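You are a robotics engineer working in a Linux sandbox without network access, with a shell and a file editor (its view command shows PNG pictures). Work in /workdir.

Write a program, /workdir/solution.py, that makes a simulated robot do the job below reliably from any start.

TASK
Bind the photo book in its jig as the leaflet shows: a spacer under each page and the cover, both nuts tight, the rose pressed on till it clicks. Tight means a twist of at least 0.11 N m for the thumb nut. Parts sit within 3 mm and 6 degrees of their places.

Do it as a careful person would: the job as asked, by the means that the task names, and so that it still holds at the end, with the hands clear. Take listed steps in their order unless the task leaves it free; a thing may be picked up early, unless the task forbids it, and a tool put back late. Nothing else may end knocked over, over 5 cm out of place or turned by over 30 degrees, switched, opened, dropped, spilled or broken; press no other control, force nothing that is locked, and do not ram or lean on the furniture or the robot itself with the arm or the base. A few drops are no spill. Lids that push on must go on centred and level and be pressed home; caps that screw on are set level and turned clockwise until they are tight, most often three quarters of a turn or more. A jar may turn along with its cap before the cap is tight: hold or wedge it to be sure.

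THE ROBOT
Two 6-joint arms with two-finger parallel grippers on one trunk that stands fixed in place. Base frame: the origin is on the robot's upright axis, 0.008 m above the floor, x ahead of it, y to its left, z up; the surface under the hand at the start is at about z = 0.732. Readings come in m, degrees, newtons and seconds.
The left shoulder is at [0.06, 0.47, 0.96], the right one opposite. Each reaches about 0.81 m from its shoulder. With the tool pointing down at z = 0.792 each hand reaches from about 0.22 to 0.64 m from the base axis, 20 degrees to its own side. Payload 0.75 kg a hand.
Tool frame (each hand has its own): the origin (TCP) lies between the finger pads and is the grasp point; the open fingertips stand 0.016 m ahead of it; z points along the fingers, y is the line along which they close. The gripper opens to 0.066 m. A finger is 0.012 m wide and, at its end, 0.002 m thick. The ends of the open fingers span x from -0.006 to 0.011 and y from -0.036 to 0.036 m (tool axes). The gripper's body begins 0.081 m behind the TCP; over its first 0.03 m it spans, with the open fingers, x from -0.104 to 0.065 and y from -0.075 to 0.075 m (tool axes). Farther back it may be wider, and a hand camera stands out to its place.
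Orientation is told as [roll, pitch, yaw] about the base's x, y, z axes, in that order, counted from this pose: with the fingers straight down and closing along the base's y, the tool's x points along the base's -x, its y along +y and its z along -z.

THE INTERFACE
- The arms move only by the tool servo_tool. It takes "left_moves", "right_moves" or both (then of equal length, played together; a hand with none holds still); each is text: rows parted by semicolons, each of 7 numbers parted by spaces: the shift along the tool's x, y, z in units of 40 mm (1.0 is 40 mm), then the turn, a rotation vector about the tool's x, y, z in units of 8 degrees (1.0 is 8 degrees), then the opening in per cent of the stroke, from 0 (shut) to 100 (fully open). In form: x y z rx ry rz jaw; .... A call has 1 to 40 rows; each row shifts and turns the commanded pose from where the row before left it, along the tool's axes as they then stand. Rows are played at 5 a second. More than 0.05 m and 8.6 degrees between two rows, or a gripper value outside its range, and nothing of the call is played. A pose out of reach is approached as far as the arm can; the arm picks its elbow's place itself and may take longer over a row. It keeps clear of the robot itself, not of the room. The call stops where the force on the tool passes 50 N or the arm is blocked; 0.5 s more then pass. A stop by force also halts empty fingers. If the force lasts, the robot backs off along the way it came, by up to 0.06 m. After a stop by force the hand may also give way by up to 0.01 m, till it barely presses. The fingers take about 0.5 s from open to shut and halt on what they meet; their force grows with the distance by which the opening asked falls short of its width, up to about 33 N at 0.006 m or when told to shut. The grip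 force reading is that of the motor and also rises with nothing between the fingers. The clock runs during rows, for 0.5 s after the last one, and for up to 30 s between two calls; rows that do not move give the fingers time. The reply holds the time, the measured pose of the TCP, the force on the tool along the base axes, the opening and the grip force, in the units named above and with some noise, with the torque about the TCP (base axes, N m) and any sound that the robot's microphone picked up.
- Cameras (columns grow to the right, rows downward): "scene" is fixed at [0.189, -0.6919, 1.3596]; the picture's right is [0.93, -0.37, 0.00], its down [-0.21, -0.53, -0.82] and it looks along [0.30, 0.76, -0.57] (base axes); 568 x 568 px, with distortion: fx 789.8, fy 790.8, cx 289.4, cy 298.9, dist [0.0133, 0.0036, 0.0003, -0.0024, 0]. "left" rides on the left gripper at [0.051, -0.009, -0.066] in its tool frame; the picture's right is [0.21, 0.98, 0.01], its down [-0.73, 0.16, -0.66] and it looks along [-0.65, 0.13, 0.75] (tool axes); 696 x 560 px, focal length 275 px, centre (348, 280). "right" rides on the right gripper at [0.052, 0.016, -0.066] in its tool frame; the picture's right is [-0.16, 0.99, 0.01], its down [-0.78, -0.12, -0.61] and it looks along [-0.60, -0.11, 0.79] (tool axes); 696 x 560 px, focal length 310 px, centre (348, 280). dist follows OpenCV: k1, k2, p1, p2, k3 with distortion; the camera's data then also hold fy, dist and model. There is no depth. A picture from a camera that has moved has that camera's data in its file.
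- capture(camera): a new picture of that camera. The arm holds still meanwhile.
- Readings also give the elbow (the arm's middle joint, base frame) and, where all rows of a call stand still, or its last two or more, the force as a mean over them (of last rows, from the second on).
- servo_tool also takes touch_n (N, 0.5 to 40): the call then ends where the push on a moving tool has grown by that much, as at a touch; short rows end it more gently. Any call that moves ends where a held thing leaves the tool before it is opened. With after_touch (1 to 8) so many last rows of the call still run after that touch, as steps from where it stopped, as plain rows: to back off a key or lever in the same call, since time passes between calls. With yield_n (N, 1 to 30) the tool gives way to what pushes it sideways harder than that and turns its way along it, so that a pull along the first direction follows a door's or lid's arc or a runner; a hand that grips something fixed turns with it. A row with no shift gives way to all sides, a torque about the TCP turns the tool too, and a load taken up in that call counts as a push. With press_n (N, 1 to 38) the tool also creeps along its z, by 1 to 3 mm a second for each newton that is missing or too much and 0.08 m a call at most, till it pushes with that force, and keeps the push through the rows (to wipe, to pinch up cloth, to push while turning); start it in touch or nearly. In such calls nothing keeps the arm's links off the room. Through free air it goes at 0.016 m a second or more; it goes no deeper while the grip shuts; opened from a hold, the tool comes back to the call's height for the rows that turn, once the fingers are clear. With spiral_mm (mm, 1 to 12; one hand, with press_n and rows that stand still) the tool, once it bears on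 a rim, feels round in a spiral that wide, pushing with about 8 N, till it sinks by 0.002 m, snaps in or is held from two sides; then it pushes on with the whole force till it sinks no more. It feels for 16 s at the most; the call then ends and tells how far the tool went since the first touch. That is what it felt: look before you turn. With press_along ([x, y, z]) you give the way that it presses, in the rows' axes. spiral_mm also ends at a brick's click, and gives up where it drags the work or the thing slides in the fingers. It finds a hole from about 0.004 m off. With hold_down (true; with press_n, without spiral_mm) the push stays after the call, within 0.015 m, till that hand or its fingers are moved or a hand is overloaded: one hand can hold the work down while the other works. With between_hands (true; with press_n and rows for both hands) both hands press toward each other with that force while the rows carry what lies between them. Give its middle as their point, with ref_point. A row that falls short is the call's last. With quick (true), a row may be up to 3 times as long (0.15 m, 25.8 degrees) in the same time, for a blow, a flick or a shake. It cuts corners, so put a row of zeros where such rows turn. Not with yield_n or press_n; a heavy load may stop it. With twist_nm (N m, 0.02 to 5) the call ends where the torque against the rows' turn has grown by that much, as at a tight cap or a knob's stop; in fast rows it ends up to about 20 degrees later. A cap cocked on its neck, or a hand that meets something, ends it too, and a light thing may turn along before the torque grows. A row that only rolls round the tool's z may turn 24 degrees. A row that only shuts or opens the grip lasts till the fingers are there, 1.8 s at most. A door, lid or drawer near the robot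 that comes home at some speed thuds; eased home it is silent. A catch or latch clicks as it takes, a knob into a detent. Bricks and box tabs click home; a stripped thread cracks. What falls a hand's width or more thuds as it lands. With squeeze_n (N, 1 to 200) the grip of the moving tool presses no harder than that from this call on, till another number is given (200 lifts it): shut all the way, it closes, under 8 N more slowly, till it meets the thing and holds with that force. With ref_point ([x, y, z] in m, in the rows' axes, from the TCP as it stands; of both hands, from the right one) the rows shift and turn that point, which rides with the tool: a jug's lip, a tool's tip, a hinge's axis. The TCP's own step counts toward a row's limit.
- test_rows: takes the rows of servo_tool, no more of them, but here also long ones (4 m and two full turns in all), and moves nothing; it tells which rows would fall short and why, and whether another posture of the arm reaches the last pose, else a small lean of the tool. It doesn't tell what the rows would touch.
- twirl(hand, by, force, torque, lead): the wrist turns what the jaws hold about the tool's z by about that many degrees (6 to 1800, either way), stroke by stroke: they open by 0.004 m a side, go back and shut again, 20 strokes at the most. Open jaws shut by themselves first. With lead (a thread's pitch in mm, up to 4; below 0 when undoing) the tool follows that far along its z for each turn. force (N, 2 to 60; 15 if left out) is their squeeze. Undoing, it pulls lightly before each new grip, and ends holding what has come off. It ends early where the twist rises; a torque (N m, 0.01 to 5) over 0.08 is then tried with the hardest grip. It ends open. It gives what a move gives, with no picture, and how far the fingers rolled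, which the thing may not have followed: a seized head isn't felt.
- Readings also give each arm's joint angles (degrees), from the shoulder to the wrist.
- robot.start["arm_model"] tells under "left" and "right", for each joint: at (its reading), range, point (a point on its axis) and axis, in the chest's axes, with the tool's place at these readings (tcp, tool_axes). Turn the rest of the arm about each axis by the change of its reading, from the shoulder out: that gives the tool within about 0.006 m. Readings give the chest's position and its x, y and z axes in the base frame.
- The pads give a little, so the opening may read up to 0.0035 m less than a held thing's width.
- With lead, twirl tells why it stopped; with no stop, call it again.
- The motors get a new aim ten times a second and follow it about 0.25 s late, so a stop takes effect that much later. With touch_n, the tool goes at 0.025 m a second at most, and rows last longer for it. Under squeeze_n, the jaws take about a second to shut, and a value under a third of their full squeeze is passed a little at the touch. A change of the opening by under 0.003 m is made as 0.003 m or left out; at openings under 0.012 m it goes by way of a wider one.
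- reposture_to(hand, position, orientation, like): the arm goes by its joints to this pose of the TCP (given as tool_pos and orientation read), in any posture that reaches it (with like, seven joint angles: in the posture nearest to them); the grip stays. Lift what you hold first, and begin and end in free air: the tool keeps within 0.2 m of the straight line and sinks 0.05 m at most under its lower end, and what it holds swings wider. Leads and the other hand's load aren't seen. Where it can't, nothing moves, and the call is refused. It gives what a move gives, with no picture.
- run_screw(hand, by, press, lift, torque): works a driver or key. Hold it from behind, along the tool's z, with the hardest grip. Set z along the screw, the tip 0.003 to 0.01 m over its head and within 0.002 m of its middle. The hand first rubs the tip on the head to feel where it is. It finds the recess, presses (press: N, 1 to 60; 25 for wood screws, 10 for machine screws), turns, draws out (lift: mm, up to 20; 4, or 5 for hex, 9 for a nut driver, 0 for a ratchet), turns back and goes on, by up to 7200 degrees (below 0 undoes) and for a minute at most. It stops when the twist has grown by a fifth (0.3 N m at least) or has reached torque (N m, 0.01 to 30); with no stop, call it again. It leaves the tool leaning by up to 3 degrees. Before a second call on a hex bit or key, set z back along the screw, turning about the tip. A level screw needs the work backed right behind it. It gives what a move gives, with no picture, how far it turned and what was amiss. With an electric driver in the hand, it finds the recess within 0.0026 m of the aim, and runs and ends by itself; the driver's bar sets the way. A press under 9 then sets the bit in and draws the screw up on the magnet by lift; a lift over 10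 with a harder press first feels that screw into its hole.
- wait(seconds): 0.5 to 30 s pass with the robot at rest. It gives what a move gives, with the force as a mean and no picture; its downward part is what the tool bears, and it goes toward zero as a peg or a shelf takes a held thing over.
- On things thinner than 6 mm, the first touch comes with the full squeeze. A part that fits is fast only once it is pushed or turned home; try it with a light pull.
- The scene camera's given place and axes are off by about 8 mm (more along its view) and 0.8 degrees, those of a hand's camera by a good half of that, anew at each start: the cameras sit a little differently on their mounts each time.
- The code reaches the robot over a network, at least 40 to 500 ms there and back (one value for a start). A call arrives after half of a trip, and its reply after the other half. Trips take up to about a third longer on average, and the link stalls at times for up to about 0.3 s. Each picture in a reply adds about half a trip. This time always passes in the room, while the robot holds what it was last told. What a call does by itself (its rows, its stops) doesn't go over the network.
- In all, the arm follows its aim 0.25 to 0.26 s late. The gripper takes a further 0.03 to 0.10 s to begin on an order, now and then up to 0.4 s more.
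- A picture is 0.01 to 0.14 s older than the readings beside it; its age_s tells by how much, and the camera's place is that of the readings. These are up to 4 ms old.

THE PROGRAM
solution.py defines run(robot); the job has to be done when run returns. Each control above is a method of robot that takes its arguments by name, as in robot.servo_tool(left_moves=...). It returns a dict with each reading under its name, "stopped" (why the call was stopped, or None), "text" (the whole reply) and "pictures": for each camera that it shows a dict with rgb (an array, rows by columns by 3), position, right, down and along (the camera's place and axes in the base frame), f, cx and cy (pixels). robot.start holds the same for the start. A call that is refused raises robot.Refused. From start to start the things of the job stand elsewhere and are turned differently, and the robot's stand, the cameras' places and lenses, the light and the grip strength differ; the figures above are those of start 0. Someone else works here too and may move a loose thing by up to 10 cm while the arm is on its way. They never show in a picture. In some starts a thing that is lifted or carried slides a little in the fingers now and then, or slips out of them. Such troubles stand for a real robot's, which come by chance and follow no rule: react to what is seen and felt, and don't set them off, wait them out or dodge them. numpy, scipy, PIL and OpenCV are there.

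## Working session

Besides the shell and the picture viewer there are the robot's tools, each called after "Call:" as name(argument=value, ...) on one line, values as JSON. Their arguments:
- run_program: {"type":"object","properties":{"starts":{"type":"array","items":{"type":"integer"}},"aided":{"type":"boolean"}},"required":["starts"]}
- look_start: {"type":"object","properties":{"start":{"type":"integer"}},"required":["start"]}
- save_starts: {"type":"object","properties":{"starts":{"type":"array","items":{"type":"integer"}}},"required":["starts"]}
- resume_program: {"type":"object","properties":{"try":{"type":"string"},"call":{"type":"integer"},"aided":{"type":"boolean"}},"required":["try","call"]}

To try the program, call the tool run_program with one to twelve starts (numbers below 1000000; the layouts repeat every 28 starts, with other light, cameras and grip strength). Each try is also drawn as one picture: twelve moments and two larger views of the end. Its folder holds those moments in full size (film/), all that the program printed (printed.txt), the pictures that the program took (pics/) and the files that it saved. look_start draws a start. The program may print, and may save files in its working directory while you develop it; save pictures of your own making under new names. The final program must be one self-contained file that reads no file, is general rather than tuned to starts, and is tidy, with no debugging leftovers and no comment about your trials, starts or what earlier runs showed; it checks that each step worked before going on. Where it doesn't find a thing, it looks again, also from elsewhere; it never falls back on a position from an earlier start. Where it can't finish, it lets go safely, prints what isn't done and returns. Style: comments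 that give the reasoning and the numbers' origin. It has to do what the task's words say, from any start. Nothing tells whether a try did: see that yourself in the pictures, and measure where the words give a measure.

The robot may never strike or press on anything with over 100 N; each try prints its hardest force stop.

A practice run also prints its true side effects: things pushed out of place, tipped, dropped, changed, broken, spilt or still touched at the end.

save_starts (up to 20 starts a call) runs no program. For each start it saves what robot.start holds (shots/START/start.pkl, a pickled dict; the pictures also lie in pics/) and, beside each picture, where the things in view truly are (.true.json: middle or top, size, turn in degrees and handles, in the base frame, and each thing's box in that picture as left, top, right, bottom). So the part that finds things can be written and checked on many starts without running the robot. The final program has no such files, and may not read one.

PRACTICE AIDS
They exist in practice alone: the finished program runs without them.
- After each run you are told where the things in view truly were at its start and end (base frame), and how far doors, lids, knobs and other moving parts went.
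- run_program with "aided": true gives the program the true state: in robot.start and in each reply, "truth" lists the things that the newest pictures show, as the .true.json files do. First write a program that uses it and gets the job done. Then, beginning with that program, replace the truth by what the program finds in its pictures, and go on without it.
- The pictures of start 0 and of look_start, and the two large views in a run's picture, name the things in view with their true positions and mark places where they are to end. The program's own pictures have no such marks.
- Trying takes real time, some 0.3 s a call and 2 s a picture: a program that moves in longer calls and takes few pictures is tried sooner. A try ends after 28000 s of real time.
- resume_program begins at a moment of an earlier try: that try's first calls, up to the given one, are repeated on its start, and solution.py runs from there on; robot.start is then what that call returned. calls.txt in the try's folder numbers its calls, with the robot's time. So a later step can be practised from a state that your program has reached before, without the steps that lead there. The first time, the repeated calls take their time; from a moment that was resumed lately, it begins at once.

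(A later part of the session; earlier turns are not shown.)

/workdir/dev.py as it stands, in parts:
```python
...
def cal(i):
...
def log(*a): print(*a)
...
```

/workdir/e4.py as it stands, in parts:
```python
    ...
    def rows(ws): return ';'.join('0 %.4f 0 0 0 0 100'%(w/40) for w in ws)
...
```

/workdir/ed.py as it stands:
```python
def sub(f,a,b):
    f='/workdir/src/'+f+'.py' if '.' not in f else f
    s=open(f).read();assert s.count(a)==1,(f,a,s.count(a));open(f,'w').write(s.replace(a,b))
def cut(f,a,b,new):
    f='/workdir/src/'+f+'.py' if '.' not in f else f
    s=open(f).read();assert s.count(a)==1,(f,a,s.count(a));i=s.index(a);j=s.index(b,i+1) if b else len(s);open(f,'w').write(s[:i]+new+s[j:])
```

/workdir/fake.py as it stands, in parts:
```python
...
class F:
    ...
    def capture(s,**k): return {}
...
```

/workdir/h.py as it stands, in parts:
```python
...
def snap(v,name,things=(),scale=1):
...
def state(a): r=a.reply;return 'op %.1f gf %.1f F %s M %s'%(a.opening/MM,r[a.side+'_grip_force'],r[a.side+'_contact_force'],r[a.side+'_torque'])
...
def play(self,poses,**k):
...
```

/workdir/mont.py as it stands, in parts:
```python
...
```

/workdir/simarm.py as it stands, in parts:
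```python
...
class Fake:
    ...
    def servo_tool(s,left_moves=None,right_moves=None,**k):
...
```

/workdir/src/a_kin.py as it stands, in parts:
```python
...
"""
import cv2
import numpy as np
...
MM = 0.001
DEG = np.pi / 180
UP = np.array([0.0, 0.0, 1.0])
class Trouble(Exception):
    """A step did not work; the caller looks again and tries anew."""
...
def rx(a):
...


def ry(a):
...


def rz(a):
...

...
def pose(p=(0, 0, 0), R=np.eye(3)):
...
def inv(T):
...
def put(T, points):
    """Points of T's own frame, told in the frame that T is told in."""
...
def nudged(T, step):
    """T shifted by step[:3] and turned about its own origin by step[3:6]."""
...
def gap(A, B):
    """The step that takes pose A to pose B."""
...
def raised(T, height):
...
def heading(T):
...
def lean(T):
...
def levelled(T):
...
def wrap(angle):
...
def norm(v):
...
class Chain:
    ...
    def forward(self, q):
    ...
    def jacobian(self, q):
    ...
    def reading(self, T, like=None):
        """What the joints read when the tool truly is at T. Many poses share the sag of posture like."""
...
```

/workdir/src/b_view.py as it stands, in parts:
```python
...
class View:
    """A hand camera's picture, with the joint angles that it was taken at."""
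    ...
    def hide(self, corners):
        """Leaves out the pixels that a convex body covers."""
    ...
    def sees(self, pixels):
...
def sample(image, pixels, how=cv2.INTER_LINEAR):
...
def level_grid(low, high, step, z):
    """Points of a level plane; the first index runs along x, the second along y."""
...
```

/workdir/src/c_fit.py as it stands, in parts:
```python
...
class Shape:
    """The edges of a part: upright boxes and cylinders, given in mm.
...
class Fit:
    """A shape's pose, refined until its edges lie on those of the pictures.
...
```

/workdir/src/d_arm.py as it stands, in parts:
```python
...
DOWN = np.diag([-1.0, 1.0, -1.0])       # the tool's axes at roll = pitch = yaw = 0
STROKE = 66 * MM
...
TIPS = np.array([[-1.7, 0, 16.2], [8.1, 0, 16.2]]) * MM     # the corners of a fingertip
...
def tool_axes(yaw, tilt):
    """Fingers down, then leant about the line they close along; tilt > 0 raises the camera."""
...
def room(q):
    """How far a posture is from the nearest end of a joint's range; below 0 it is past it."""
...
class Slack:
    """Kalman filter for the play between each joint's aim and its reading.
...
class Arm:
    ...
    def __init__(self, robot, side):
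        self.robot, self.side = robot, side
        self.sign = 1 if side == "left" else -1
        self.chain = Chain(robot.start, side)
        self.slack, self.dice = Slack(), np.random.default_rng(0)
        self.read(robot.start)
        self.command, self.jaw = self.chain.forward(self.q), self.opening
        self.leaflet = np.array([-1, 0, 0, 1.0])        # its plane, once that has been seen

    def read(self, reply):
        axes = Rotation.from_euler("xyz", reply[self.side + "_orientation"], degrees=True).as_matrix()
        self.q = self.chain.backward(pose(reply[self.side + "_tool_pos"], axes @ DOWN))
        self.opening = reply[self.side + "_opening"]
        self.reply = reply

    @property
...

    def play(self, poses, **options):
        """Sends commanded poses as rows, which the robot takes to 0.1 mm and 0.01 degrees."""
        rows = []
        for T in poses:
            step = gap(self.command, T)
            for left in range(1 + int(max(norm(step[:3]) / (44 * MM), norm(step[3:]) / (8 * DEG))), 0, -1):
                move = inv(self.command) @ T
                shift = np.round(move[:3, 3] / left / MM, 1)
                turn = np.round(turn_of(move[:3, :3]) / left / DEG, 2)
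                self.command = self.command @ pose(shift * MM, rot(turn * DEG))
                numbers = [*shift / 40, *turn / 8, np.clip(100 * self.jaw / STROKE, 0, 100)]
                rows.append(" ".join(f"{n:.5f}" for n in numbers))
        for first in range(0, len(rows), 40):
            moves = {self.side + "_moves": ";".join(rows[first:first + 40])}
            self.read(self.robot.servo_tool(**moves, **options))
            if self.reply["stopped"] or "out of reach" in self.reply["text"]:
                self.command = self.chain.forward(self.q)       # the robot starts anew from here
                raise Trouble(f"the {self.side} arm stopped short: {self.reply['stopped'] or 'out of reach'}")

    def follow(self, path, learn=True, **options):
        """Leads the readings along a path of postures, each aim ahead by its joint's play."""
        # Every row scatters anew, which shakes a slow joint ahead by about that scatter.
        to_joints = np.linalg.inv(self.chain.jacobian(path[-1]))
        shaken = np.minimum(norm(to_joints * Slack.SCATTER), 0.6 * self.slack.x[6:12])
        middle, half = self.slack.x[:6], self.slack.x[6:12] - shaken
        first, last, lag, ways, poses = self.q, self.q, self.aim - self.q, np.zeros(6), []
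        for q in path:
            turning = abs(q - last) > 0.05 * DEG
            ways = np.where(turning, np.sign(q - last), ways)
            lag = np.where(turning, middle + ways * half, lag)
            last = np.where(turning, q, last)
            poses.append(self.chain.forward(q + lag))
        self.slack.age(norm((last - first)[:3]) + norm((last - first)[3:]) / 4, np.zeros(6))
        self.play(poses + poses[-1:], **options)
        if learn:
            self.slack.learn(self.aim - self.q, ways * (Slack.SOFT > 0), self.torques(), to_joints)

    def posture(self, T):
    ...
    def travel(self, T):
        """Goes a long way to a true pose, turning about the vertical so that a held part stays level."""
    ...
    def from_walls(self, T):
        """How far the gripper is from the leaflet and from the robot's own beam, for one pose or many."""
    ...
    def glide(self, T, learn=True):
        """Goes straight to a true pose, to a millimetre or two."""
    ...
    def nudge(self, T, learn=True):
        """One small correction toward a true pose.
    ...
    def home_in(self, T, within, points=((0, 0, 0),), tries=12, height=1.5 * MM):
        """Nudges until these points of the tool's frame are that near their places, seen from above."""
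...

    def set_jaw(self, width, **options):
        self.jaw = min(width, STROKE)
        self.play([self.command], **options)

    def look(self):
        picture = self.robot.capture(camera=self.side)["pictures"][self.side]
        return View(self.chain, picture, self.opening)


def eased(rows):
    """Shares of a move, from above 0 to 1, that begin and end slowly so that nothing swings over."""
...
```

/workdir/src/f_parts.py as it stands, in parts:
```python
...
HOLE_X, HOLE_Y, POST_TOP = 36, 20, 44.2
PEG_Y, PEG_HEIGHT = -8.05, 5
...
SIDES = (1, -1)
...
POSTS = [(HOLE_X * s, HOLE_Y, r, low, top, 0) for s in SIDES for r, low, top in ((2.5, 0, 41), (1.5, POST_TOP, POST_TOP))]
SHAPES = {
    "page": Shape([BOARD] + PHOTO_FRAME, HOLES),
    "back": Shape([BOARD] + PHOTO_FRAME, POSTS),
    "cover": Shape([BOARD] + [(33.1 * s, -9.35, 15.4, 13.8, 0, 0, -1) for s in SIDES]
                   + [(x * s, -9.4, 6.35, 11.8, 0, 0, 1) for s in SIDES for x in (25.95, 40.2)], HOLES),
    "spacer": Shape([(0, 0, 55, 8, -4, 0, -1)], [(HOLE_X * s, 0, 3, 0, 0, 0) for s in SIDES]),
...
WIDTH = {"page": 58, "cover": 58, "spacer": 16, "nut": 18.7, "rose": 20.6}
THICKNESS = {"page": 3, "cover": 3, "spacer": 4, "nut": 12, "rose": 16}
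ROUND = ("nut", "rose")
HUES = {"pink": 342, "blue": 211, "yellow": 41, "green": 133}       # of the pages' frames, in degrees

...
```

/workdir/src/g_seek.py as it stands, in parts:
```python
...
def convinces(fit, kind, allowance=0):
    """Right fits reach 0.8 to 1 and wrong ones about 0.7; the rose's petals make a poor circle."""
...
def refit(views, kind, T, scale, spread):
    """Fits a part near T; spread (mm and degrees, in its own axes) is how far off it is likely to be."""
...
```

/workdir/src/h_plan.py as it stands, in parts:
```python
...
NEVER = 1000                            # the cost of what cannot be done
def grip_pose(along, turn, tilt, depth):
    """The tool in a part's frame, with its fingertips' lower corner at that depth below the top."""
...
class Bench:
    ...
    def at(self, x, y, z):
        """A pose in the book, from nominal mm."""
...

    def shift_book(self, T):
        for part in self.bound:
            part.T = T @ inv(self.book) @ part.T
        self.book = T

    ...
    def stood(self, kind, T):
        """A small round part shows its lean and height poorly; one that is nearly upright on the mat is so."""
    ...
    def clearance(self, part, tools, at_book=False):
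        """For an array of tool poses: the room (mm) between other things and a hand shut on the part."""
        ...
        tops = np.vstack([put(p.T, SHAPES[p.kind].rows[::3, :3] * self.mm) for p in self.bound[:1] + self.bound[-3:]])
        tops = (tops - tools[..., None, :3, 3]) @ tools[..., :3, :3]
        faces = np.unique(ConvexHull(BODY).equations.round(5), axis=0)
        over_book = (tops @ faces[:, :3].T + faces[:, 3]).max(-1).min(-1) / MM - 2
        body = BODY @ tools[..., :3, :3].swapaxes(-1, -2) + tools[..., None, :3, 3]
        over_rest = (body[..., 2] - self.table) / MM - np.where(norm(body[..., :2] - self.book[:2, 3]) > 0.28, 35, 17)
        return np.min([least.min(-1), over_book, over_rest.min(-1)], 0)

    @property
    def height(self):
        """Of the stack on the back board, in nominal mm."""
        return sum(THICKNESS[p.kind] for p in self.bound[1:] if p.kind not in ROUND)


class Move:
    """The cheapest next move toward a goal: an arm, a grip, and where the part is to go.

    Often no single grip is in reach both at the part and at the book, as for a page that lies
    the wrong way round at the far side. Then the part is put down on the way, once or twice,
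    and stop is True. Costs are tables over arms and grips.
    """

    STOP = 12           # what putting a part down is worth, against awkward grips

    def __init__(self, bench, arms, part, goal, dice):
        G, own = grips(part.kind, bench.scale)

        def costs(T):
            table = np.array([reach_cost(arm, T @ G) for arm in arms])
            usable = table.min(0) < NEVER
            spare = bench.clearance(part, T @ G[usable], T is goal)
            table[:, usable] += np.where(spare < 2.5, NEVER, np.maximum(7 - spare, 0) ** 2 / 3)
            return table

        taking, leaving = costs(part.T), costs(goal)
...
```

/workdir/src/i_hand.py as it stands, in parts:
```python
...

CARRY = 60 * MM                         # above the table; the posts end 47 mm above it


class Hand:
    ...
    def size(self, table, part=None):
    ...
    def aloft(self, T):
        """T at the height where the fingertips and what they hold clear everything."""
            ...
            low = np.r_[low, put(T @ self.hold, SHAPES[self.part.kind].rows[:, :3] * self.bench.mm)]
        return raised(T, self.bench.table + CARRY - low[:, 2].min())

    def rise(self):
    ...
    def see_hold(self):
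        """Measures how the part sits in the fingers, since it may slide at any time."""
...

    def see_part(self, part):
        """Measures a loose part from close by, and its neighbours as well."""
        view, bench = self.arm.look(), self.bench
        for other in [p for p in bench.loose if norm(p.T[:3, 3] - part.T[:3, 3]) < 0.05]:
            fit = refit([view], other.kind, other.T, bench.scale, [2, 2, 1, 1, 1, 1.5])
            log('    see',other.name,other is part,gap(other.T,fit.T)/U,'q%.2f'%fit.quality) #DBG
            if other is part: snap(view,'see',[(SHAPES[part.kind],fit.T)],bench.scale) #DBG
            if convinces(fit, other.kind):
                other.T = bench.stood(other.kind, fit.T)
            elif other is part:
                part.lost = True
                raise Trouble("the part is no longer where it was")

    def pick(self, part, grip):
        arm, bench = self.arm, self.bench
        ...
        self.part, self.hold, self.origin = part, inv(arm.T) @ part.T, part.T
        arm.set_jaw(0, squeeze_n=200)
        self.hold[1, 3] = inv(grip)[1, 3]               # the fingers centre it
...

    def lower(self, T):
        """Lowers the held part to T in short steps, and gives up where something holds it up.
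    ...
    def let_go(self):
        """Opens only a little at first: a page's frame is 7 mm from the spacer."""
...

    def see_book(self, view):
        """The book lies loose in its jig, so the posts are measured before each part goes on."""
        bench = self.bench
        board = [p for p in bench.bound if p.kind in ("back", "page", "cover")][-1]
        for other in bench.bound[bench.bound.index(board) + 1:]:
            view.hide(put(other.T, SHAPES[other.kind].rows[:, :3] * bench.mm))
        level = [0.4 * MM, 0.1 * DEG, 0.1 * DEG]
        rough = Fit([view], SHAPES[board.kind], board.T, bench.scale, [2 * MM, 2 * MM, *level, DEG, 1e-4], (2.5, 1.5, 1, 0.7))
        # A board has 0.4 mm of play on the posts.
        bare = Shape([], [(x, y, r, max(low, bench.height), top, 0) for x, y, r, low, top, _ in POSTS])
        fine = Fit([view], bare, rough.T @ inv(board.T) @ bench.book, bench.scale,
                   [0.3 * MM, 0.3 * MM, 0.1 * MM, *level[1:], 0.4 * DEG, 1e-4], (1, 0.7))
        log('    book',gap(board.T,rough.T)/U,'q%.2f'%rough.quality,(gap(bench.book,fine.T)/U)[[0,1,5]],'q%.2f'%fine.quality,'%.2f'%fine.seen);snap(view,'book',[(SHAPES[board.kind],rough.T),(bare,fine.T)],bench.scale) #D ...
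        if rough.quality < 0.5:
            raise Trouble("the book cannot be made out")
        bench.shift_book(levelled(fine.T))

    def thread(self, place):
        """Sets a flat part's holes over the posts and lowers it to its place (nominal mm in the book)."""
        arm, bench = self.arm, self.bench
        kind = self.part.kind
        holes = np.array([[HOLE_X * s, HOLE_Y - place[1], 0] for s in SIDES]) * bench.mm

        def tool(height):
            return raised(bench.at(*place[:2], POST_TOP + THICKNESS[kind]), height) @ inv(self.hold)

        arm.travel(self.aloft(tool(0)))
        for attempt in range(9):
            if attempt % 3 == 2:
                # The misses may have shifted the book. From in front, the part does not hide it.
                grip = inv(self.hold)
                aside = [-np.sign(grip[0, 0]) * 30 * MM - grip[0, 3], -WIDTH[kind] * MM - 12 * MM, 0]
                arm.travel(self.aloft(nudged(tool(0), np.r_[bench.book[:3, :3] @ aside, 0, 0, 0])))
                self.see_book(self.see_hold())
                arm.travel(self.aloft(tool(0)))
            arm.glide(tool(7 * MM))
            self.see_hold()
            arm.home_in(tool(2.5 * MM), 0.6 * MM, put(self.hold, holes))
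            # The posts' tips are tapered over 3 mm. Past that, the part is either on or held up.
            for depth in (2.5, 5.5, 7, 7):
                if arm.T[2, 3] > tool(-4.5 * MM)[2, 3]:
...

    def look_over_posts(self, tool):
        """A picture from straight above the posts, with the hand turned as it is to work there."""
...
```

View /workdir/v/a.png

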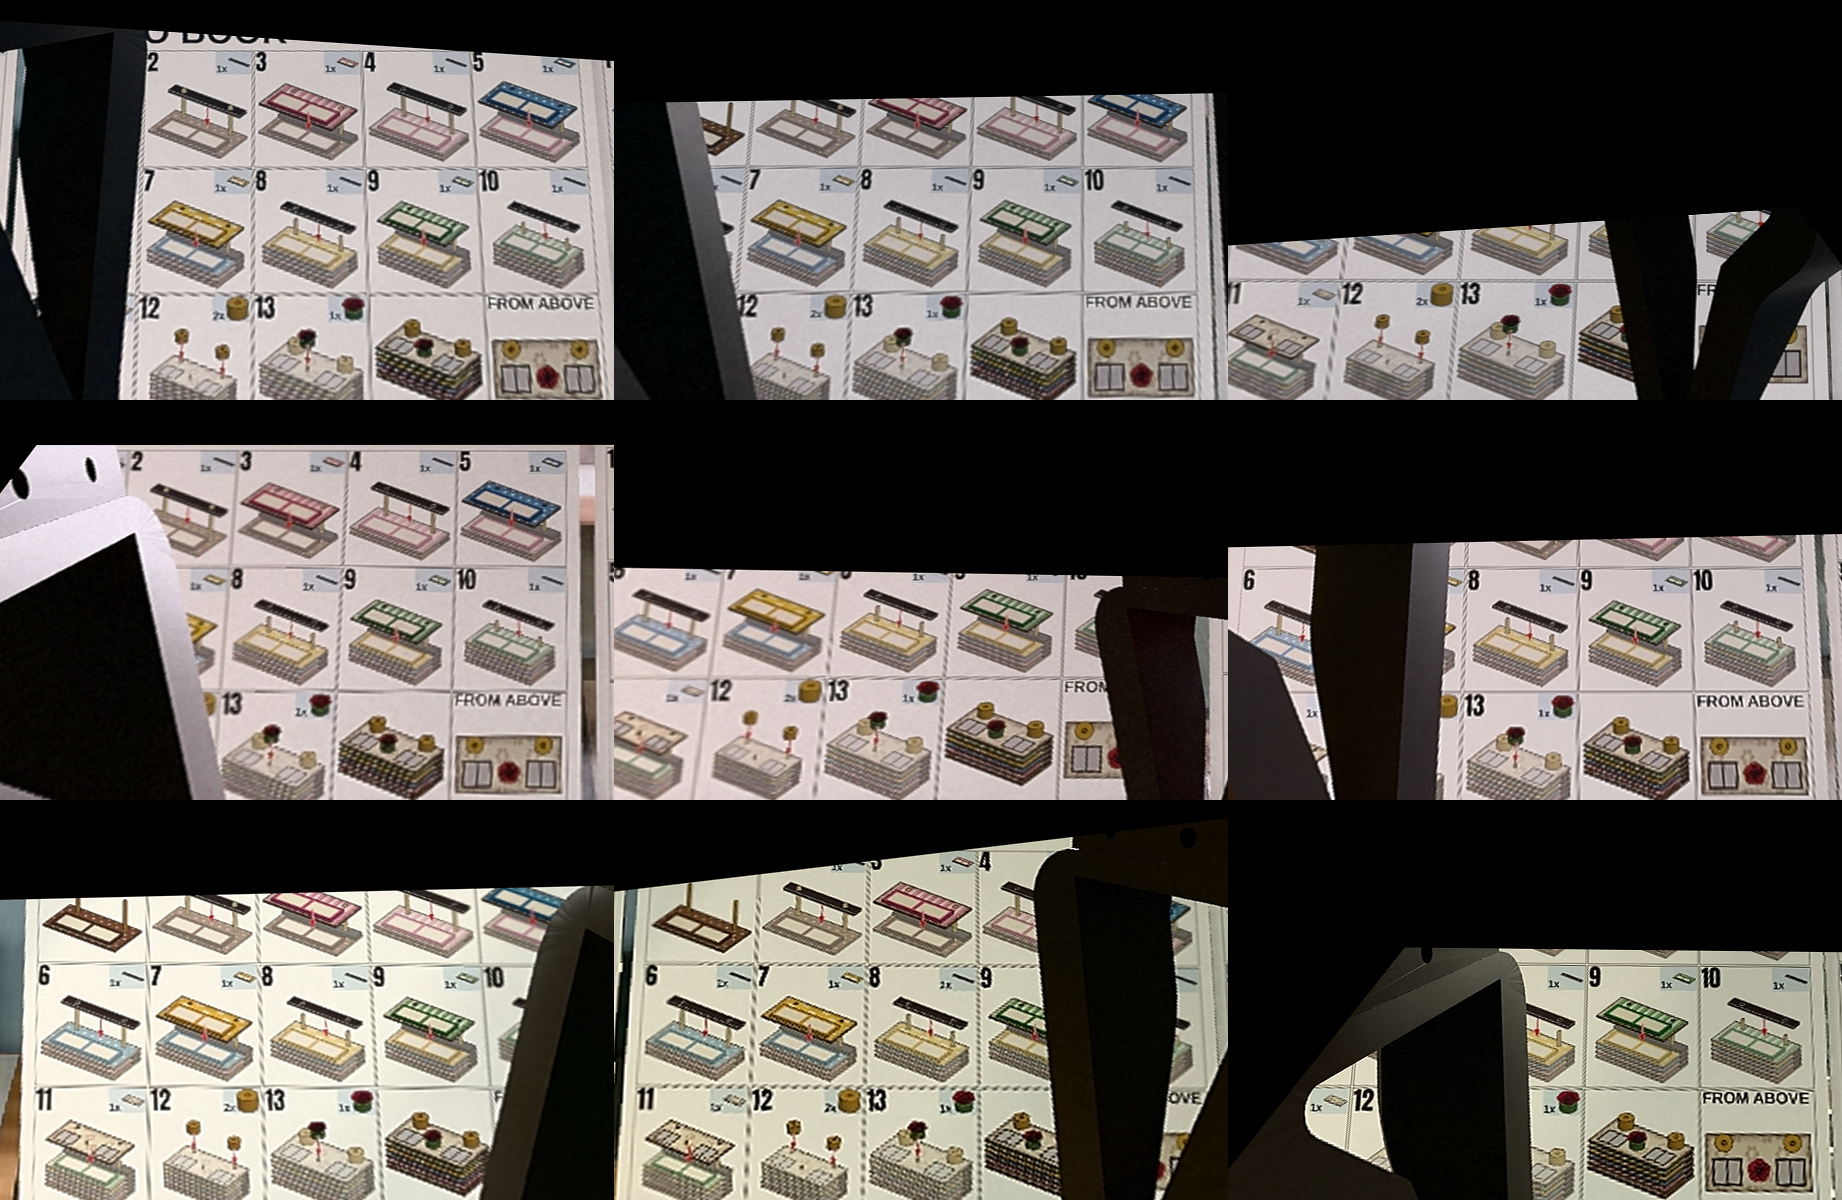

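```bash
cd /workdir && cp -r src src_bak21 && python3 - <<'EOF'
from ed import *
# ---- arm
sub('d_arm','''        self.slack, self.dice = Slack(), np.random.default_rng(0)
''','''        self.slack, self.dice, self.heard = Slack(), np.random.default_rng(0), ""
''')
sub('d_arm','''        self.reply = reply
''','''        self.heard += str(reply.get("heard", ""))
        self.reply = reply
        if "heard" in reply: log('  HEARD',reply['heard'],reply['t']) #DBG
''')
sub('d_arm','''    def set_jaw(self, width, **options):
        self.jaw = min(width, STROKE)
        self.play([self.command], **options)

    def look(self):
        picture = self.robot.capture(camera=self.side)["pictures"][self.side]
        return View(self.chain, picture, self.opening)
''','''    def bear_down(self, q, force):
        """Pushes straight down at posture q. Each joint gets just its share, or the hand would slide outward."""
        torques = -force * self.chain.jacobian(q)[2]
        lag = self.slack.x[:6] + np.clip(torques / 0.2, -1, 1) * self.slack.x[6:12] + Slack.SOFT * torques
        self.play([self.chain.forward(q + lag)] * 2)

    def set_jaw(self, width):
        self.jaw = min(width, STROKE)
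        self.play([self.command])

    def look(self):
        reply = self.robot.capture(camera=self.side)
        self.heard += str(reply.get("heard", ""))
        return View(self.chain, reply["pictures"][self.side], self.opening)
''')
sub('d_arm','def play(self, poses, **options):','def play(self, poses):')
sub('d_arm','self.robot.servo_tool(**moves, **options)','self.robot.servo_tool(**moves)')
sub('d_arm','def follow(self, path, learn=True, **options):','def follow(self, path, learn=True):')
sub('d_arm','self.play(poses + poses[-1:], **options)','self.play(poses + poses[-1:])')
sub('d_arm','self.q, self.q, self.aim - self.q, np.zeros(6), []','self.q, self.q, middle, np.zeros(6), []')
# ---- parts
sub('f_parts','''ROUND = ("nut", "rose")
''','''ROUND = {"nut": 3.9, "rose": 1.7}       # how far short of their seats these stay when merely set on
''')
# ---- plan
sub('h_plan','''    def shift_book(self, T):''','''    @property
    def board(self):
        """The book's topmost board."""
        return [p for p in self.bound if p.kind in ("back", "page", "cover")][-1]

    @property
    def bare_posts(self):
        return SIDES[sum(p.kind == "nut" for p in self.bound):]

    def place(self, kind):
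        """Where the next part of a kind comes to rest when it is set on."""
        top = THICKNESS[kind] + ROUND.get(kind, 0)
        if kind == "rose":
            return levelled(self.board.T) @ pose(np.array([0, PEG_Y, top]) * self.mm)
        if kind == "nut":
            return self.at(HOLE_X * self.bare_posts[0], HOLE_Y, self.height + top)
        return self.at(0, HOLE_Y * (kind == "spacer"), self.height + top)

    def in_place(self, part):
        """The task allows 3 mm and 6 degrees."""
        goal = self.place(part.kind)
        turned = wrap(heading(part.T) - heading(goal))
        turned = 0 if part.kind in ROUND else np.sin(turned) if part.kind == "spacer" else turned
        return not part.lost and norm(gap(goal, part.T)[:3]) < 2.5 * MM and np.hypot(lean(part.T), turned) < 5 * DEG

    def shift_book(self, T):''')
s=open('src/h_plan.py').read().rstrip()+'''


class Stroke:
    """How a nut on its post is turned: an arm, a grip, and the headings that a stroke runs between.

    An upright hand only rolls. For a far post it has to lean, and swings round the post as far
    as the arm reaches. It leans camera down, so that the wrist is in the middle of its range.
    """

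    def __init__(self, bench, arms, nut):
        headings, ways = np.arange(0, 720, 5) * DEG, []
        for tilt in np.arange(0, 36, 5):
            grip = grip_pose(-TIPS[:, 0].mean() * (tilt == 0), 0, -tilt * DEG, 9 * bench.mm)
            tools = np.array([pose(nut.T[:3, 3], rz(h)) for h in headings]) @ grip
            for arm in arms:
                spare = room(np.array([arm.chain.reading(T) for T in tools]))
                runs, count = ndimage.label((spare > 2 * DEG) & (arm.from_walls(tools) > 15 * MM) & (bench.clearance(nut, tools) > 1.5))
                for run in ndimage.find_objects(runs):
                    last, first = headings[run][[0, -1]]
                    ways.append((300 * DEG / (first - last + DEG) + (tilt / 15) ** 2, arm, grip, first, last))
        cost, self.arm, self.grip, self.first, self.last = min(ways, key=lambda w: w[0], default=[NEVER] * 5)
        if cost > 20:
            raise Trouble("no arm reaches far enough to turn the nut")


'''
open('src/h_plan.py','w').write(s.replace('runs, count = ','runs, _ = '))
# ---- hand
sub('i_hand','arm.set_jaw(0, squeeze_n=200)','arm.set_jaw(0)')
cut('i_hand','    def see_book(self, view):','    def look_over_posts','''    def see_book(self, view):
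        """The book lies loose in its jig, so it is measured anew before each part goes on."""
        bench, board, free = self.bench, self.bench.board, view.free.copy()
        for other in bench.bound[bench.bound.index(board) + 1:]:
            view.hide(put(other.T, SHAPES[other.kind].rows[:, :3] * bench.mm))
        level = [0.4 * MM, 0.1 * DEG, 0.1 * DEG]
        rough = Fit([view], SHAPES[board.kind], board.T, bench.scale, [2 * MM, 2 * MM, *level, DEG, 1e-4], (2.5, 1.5, 1, 0.7))
        log('    book',gap(board.T,rough.T)/U,'q%.2f'%rough.quality) #DBG
        if rough.quality < 0.6:
            snap(view,'book',[(SHAPES[board.kind],rough.T)],bench.scale) #DBG
            return False
        bench.shift_book(levelled(rough.T @ inv(board.T) @ bench.book))
        if bench.bare_posts:
            # A board has 0.4 mm of play on the posts, so they are fitted by themselves as well.
            view.free = free
            bare = Shape([], [(x, y, r, max(low, bench.height), top, 0) for x, y, r, low, top, _ in POSTS if np.sign(x) in bench.bare_posts])
            fine = Fit([view], bare, bench.book, bench.scale, [0.4 * MM, 0.4 * MM, 0.1 * MM, *level[1:], 0.4 * DEG, 1e-4], (1, 0.7))
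            log('    posts',(gap(bench.book,fine.T)/U)[[0,1,5]],'q%.2f'%fine.quality,'%.2f'%fine.seen);self.part or snap(view,'book',[(SHAPES[board.kind],rough.T),(bare,fine.T)],bench.scale) #DBG
            if fine.quality > 0.6:
                bench.shift_book(levelled(fine.T))
                board.T = levelled(rough.T)
        return True

    def thread(self):
        """Sets the held part's holes over the posts, or the rose over its peg, and slides it down."""
        arm, bench, kind = self.arm, self.bench, self.part.kind
        holes = [(0, 0)] if kind in ROUND else [(HOLE_X * s, HOLE_Y * (kind != "spacer")) for s in SIDES]
        holes = np.array([(*hole, -THICKNESS[kind]) for hole in holes]) * bench.mm
        way = ((PEG_HEIGHT if kind == "rose" else POST_TOP - bench.height) - ROUND.get(kind, 0)) * bench.mm
        enough = min(0.55 * way, 3.8 * MM)      # past the tapered tip, a part is surely on

        def tool(height):
            return raised(bench.place(kind), way + height) @ inv(self.hold)

        arm.travel(self.aloft(tool(0)))
        for attempt in range(9):
            if attempt % 3 == 2:
                # The misses may have shifted the book. From in front, the part does not hide it.
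                grip = inv(self.hold)
                aside = [-np.sign(grip[0, 0]) * 30 * MM - grip[0, 3], -WIDTH[kind] * MM - 12 * MM, 0]
                arm.travel(self.aloft(nudged(tool(0), np.r_[bench.book[:3, :3] @ aside, 0, 0, 0])))
                self.see_book(self.see_hold())
                arm.travel(self.aloft(tool(0)))
            arm.glide(tool(7 * MM))
            self.see_book(self.see_hold())
            arm.home_in(tool(2 * MM), 0.5 * MM, put(self.hold, holes), height=1.2 * MM)
            # Short steps keep the push light, or it would tip the book. They slant inward,
            # since a hand that is held up gives way outward by a third of the step.
            inward, stalls = -rz(arm.q[0])[:, 0], 0
            while stalls < 4 and (height := arm.T[2, 3] - tool(0)[2, 3]) > -enough - 0.5 * MM:
                step = min(2.5 * MM, max(1.2 * MM, 2 * MM - height))
                arm.nudge(pose(inward * step / 3) @ tool(min(height, 0) - step), learn=height > 1.5 * MM)
                log('      in',gap(tool(0),arm.T)/U) #DBG
                stalls += arm.T[2, 3] - tool(0)[2, 3] > height - 0.6 * MM
            self.see_hold()
            if np.max(put(arm.T @ self.hold, holes)[:, 2] - put(tool(-enough) @ self.hold, holes)[:, 2]) < 0:
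                self.lower(bench.place(kind))
                self.let_go()
                return
            log('    MISSED') #DBG
            arm.glide(tool(12 * MM))
        raise Trouble("the part did not go on")

    def turn_nut(self, nut, stroke):
        """Screws a nut down, stroke by stroke, and returns the twist (N m) that it took at the end."""
        arm, bench = self.arm, self.bench
        width, middle = self.size(WIDTH, nut), [inv(stroke.grip)[:3, 3]]

        def tool(turn):
            return pose(nut.T[:3, 3], rz(turn)) @ stroke.grip

        arm.jaw, turn, twists = width + 12 * MM, stroke.first, [0, 0]
        arm.travel(self.aloft(tool(turn)))
        self.see_part(nut)
        arm.glide(tool(turn))
        # The thread takes five turns; beyond eight something is amiss.
        for _ in range(int(8 * 360 * DEG / (stroke.first - stroke.last)) + 2):
            self.see_part(nut)
            arm.home_in(tool(turn), 0.8 * MM, middle, 5)
            arm.set_jaw(0)
            if abs(arm.opening - width) > 4 * MM:
                raise Trouble("the fingers did not close on the nut")
            level = min(arm.T[2, 3] - tool(turn)[2, 3], MM)
            L=[];n0=len(twists) #DBG
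            while turn > stroke.last + 3 * DEG and np.mean(twists[-2:]) < TWIST:
                # Small errors are left alone, so that joints which need not turn stay still.
                off = (gap(tool(turn), arm.T) - np.r_[UP * level, 0, 0, 0]) * [1, 1, 1, 1, 1, 0]
                L.append(off[:3]/MM) #DBG
                if max(twists[-3:]) > 0.07 and norm(off[:2]) > 2 * MM and turn < stroke.first:
                    break               # the pads are rolling off the nut
                off *= 1 if norm(off[:3]) < 1.2 * MM else 0.3
                step = min((8 if max(twists[-3:]) > 0.07 else 24) * DEG, turn - stroke.last)
                arm.follow([arm.posture(raised(nudged(tool(turn - s * step), off), level - 0.2 * MM)) for s in (0.2, 0.5, 0.8, 1)], learn=False)
                turn -= step
                twists.append((arm.torques()[5] - ROLL_FRICTION) / -stroke.grip[2, 2])
            log('    stroke',np.round(np.array(twists[n0:])*100).astype(int),'lo',np.min(L or [0],0),'hi',np.max(L or [0],0),'op%.1f'%(arm.opening/MM)) #DBG
            arm.set_jaw(width + 12 * MM)
            if np.mean(twists[-2:]) >= TWIST:
                break
            arm.follow([arm.posture(raised(tool(turn + s * (stroke.first - turn)), MM)) for s in eased((stroke.first - turn) / (7 * DEG))])
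            turn = stroke.first
        self.rise()
        self.see_part(nut)
        return np.convolve(twists, [0.5, 0.5]).max()

    def press_rose(self, rose):
        """Presses on the rose with the shut fingertips, harder and harder until it snaps home."""
        arm = self.arm
        tilt = np.arcsin(arm.T[2, 0])
        touch = grip_pose(0, heading(arm.T @ pose(R=ry(-tilt) @ DOWN)), tilt, 0)
        arm.travel(self.aloft(rose.T @ touch))
        self.see_part(rose)
        arm.set_jaw(0)
        arm.glide(raised(rose.T @ touch, 5 * MM))
        arm.home_in(raised(rose.T @ touch, 1.5 * MM), 0.8 * MM, TIPS)
        q = arm.posture(raised(rose.T @ touch, -MM))
        for force in range(1, 26, 3):           # with the joints' friction, that is short of the 50 N stop
            if "snap" not in arm.heard:
                arm.bear_down(q, force)
                log('      press',force,gap(rose.T@touch,arm.T)/U,state(arm)) #DBG
        self.rise()
        arm.set_jaw(STROKE)

''')
sub('i_hand','''CARRY = 60 * MM                         # above the table; the posts end 47 mm above it
''','''CARRY = 13                              # mm above the posts, or above what has been set on them
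TIGHT, TWIST = 0.11, 0.15               # N m: what the task asks, and that with a margin for the reading's noise
ROLL_FRICTION = 0.04                    # N m that the wrist reads when it rolls with nothing in the fingers
''')
sub('i_hand','''        return raised(T, self.bench.table + CARRY - low[:, 2].min())''','''        top = max([self.bench.at(0, 0, POST_TOP)[2, 3]] + [p.T[2, 3] for p in self.bench.bound])
        return raised(T, top + CARRY * MM - low[:, 2].min())''')
cut('i_hand','    def see_part(self, part):','    def pick','''    def see_part(self, part):
        """Measures a part from close by, and its loose neighbours as well."""
        view, bench = self.arm.look(), self.bench
        for other in [part] + [p for p in bench.loose if p is not part and norm(p.T[:3, 3] - part.T[:3, 3]) < 0.05]:
            fit = refit([view], other.kind, other.T, bench.scale, [2, 2, 1, 1, 1, 1.5])
            if other is part: log('    see',other.name,gap(other.T,fit.T)/U,'z%.2f'%((fit.T[2,3]-bench.book[2,3])/bench.mm),'q%.2f'%fit.quality);snap(view,'see',[(SHAPES[part.kind],fit.T)],bench.scale) #DBG
            if convinces(fit, other.kind, 0.1 * (other is part)):
                other.T, other.lost = bench.stood(other.kind, fit.T), False
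            elif other is part:
                part.lost = True
                raise Trouble("the part is no longer where it was")
        return view

''')
EOF
cat > src/j_leaf.py <<'EOF'
# ----------------------------------------------------------------------------- leaflet

# The leaflet is an A3 sheet that leans behind the jig, with five panels to a row. Every second
# step adds a page, drawn in full colour above the paler stack: panels 3, 5, 7 and 9.
PANEL = np.array([81, 84]) * MM
PAGE_PANELS = np.array([(2, 1), (4, 1), (1, 0), (3, 0)])        # column and row, counted upward
LEAFLET_LEAN = 26 * DEG


def look_at_leaflet(arm, bench, back):
    R = tool_axes(-arm.sign * 15 * DEG, -45 * DEG)
    eye = bench.book[:3, 3] + [-back, 0.07 + 0.14 * arm.sign, 0.36]
    arm.travel(pose(eye - R @ arm.chain.given_mount[:3, 3], R))
    return arm.look()


def read_leaflet(views, bench):
    """The pages' order, and the leaflet's plane.

    The pictures are laid on planes at several distances. On the right one they agree, and
    show four patches of the pages' colours at the panels' spacing.
    """
    step, readings = 3 * MM, []
    sheet = level_grid([-0.45, 0.05], [0.35, 0.36], step, 0)
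    for distance in np.arange(0.12, 0.34, 0.01):
        T = bench.book @ pose([0, distance, 0], rx(90 * DEG - LEAFLET_LEAN))
        ink, count = 0, 0.1
        for view in views:
            pixels = view.pixels(put(T, sheet))
            rgb, seen = sample(view.rgb, pixels), view.sees(pixels)
            if seen.mean() > 0.1:
                hue, saturation, value = cv2.split(cv2.cvtColor(np.float32(rgb / np.percentile(rgb[seen], 85, 0)), cv2.COLOR_RGB2HSV))
                vivid = seen * np.clip(4 * saturation - 1, 0, 1) * (value > 0.2)
                ink, count = ink + np.array([vivid * (abs(wrap((hue - h) * DEG)) < 22 * DEG) for h in HUES.values()]), count + seen
        # A drawn page is some 65 by 25 mm, with white paper round it.
        patches = ndimage.uniform_filter(ink / count, (1, 21, 9)) - ndimage.uniform_filter(ink / count, (1, 41, 27))
        panels = [np.sqrt(np.maximum(ndimage.shift(patches, (0, *(-at * PANEL / step)), order=0), 0)) for at in PAGE_PANELS]
        for order in permutations(range(len(HUES))):
            readings.append((sum(panel[k] for panel, k in zip(panels, order)).max(), order, T))
    merit, order, T = max(readings, key=lambda r: r[0])
    log('leaflet',order,'%.2f'%merit,'%.2f'%max(m for m, o, _ in readings if o != order),(inv(bench.book)@T)[1,3].round(2)) #DBG
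    if merit < 1.1 * max(m for m, other, _ in readings if other != order):
        raise Trouble("the leaflet's order of the pages is not clear")
    return [list(HUES)[k] for k in order], np.r_[T[:3, 2], -T[:3, 2] @ T[:3, 3]]


EOF
sed -i 's/^import cv2$/from itertools import permutations\n\nimport cv2/' src/a_kin.py
cat > t6.py <<'EOF'
from dev import *
for i in range(18):
    ch,V,X=cal(i);B=bench(i);t=time.time()
    try: read_leaflet(V,B)
    except Trouble as e: print(e)
print(time.time()-t)
EOF
python3 t6.py
```

```text
leaflet (0, 1, 2, 3) 1.39 1.09 0.19
leaflet (0, 1, 2, 3) 0.80 0.80 0.19
the leaflet's order of the pages is not clear
leaflet (0, 1, 2, 3) 1.38 1.04 0.19
leaflet (0, 1, 2, 3) 1.37 1.06 0.2
leaflet (0, 1, 2, 3) 1.44 1.04 0.2
leaflet (0, 1, 2, 3) 1.32 1.06 0.19
leaflet (0, 1, 2, 3) 0.94 0.84 0.2
leaflet (0, 1, 2, 3) 1.25 0.99 0.2
leaflet (0, 1, 2, 3) 1.14 0.90 0.19
leaflet (0, 1, 2, 3) 1.46 1.06 0.18
leaflet (0, 1, 2, 3) 1.19 0.89 0.19
leaflet (0, 1, 2, 3) 1.35 0.96 0.21
leaflet (0, 1, 2, 3) 1.25 0.98 0.21
leaflet (0, 1, 2, 3) 1.45 1.07 0.2
leaflet (0, 1, 2, 3) 1.26 1.02 0.2
leaflet (0, 1, 2, 3) 1.42 1.01 0.19
leaflet (1, 3, 2, 0) 0.80 0.80 0.19
the leaflet's order of the pages is not clear
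leaflet (0, 1, 2, 3) 1.25 1.03 0.19
0.7446658611297607
```

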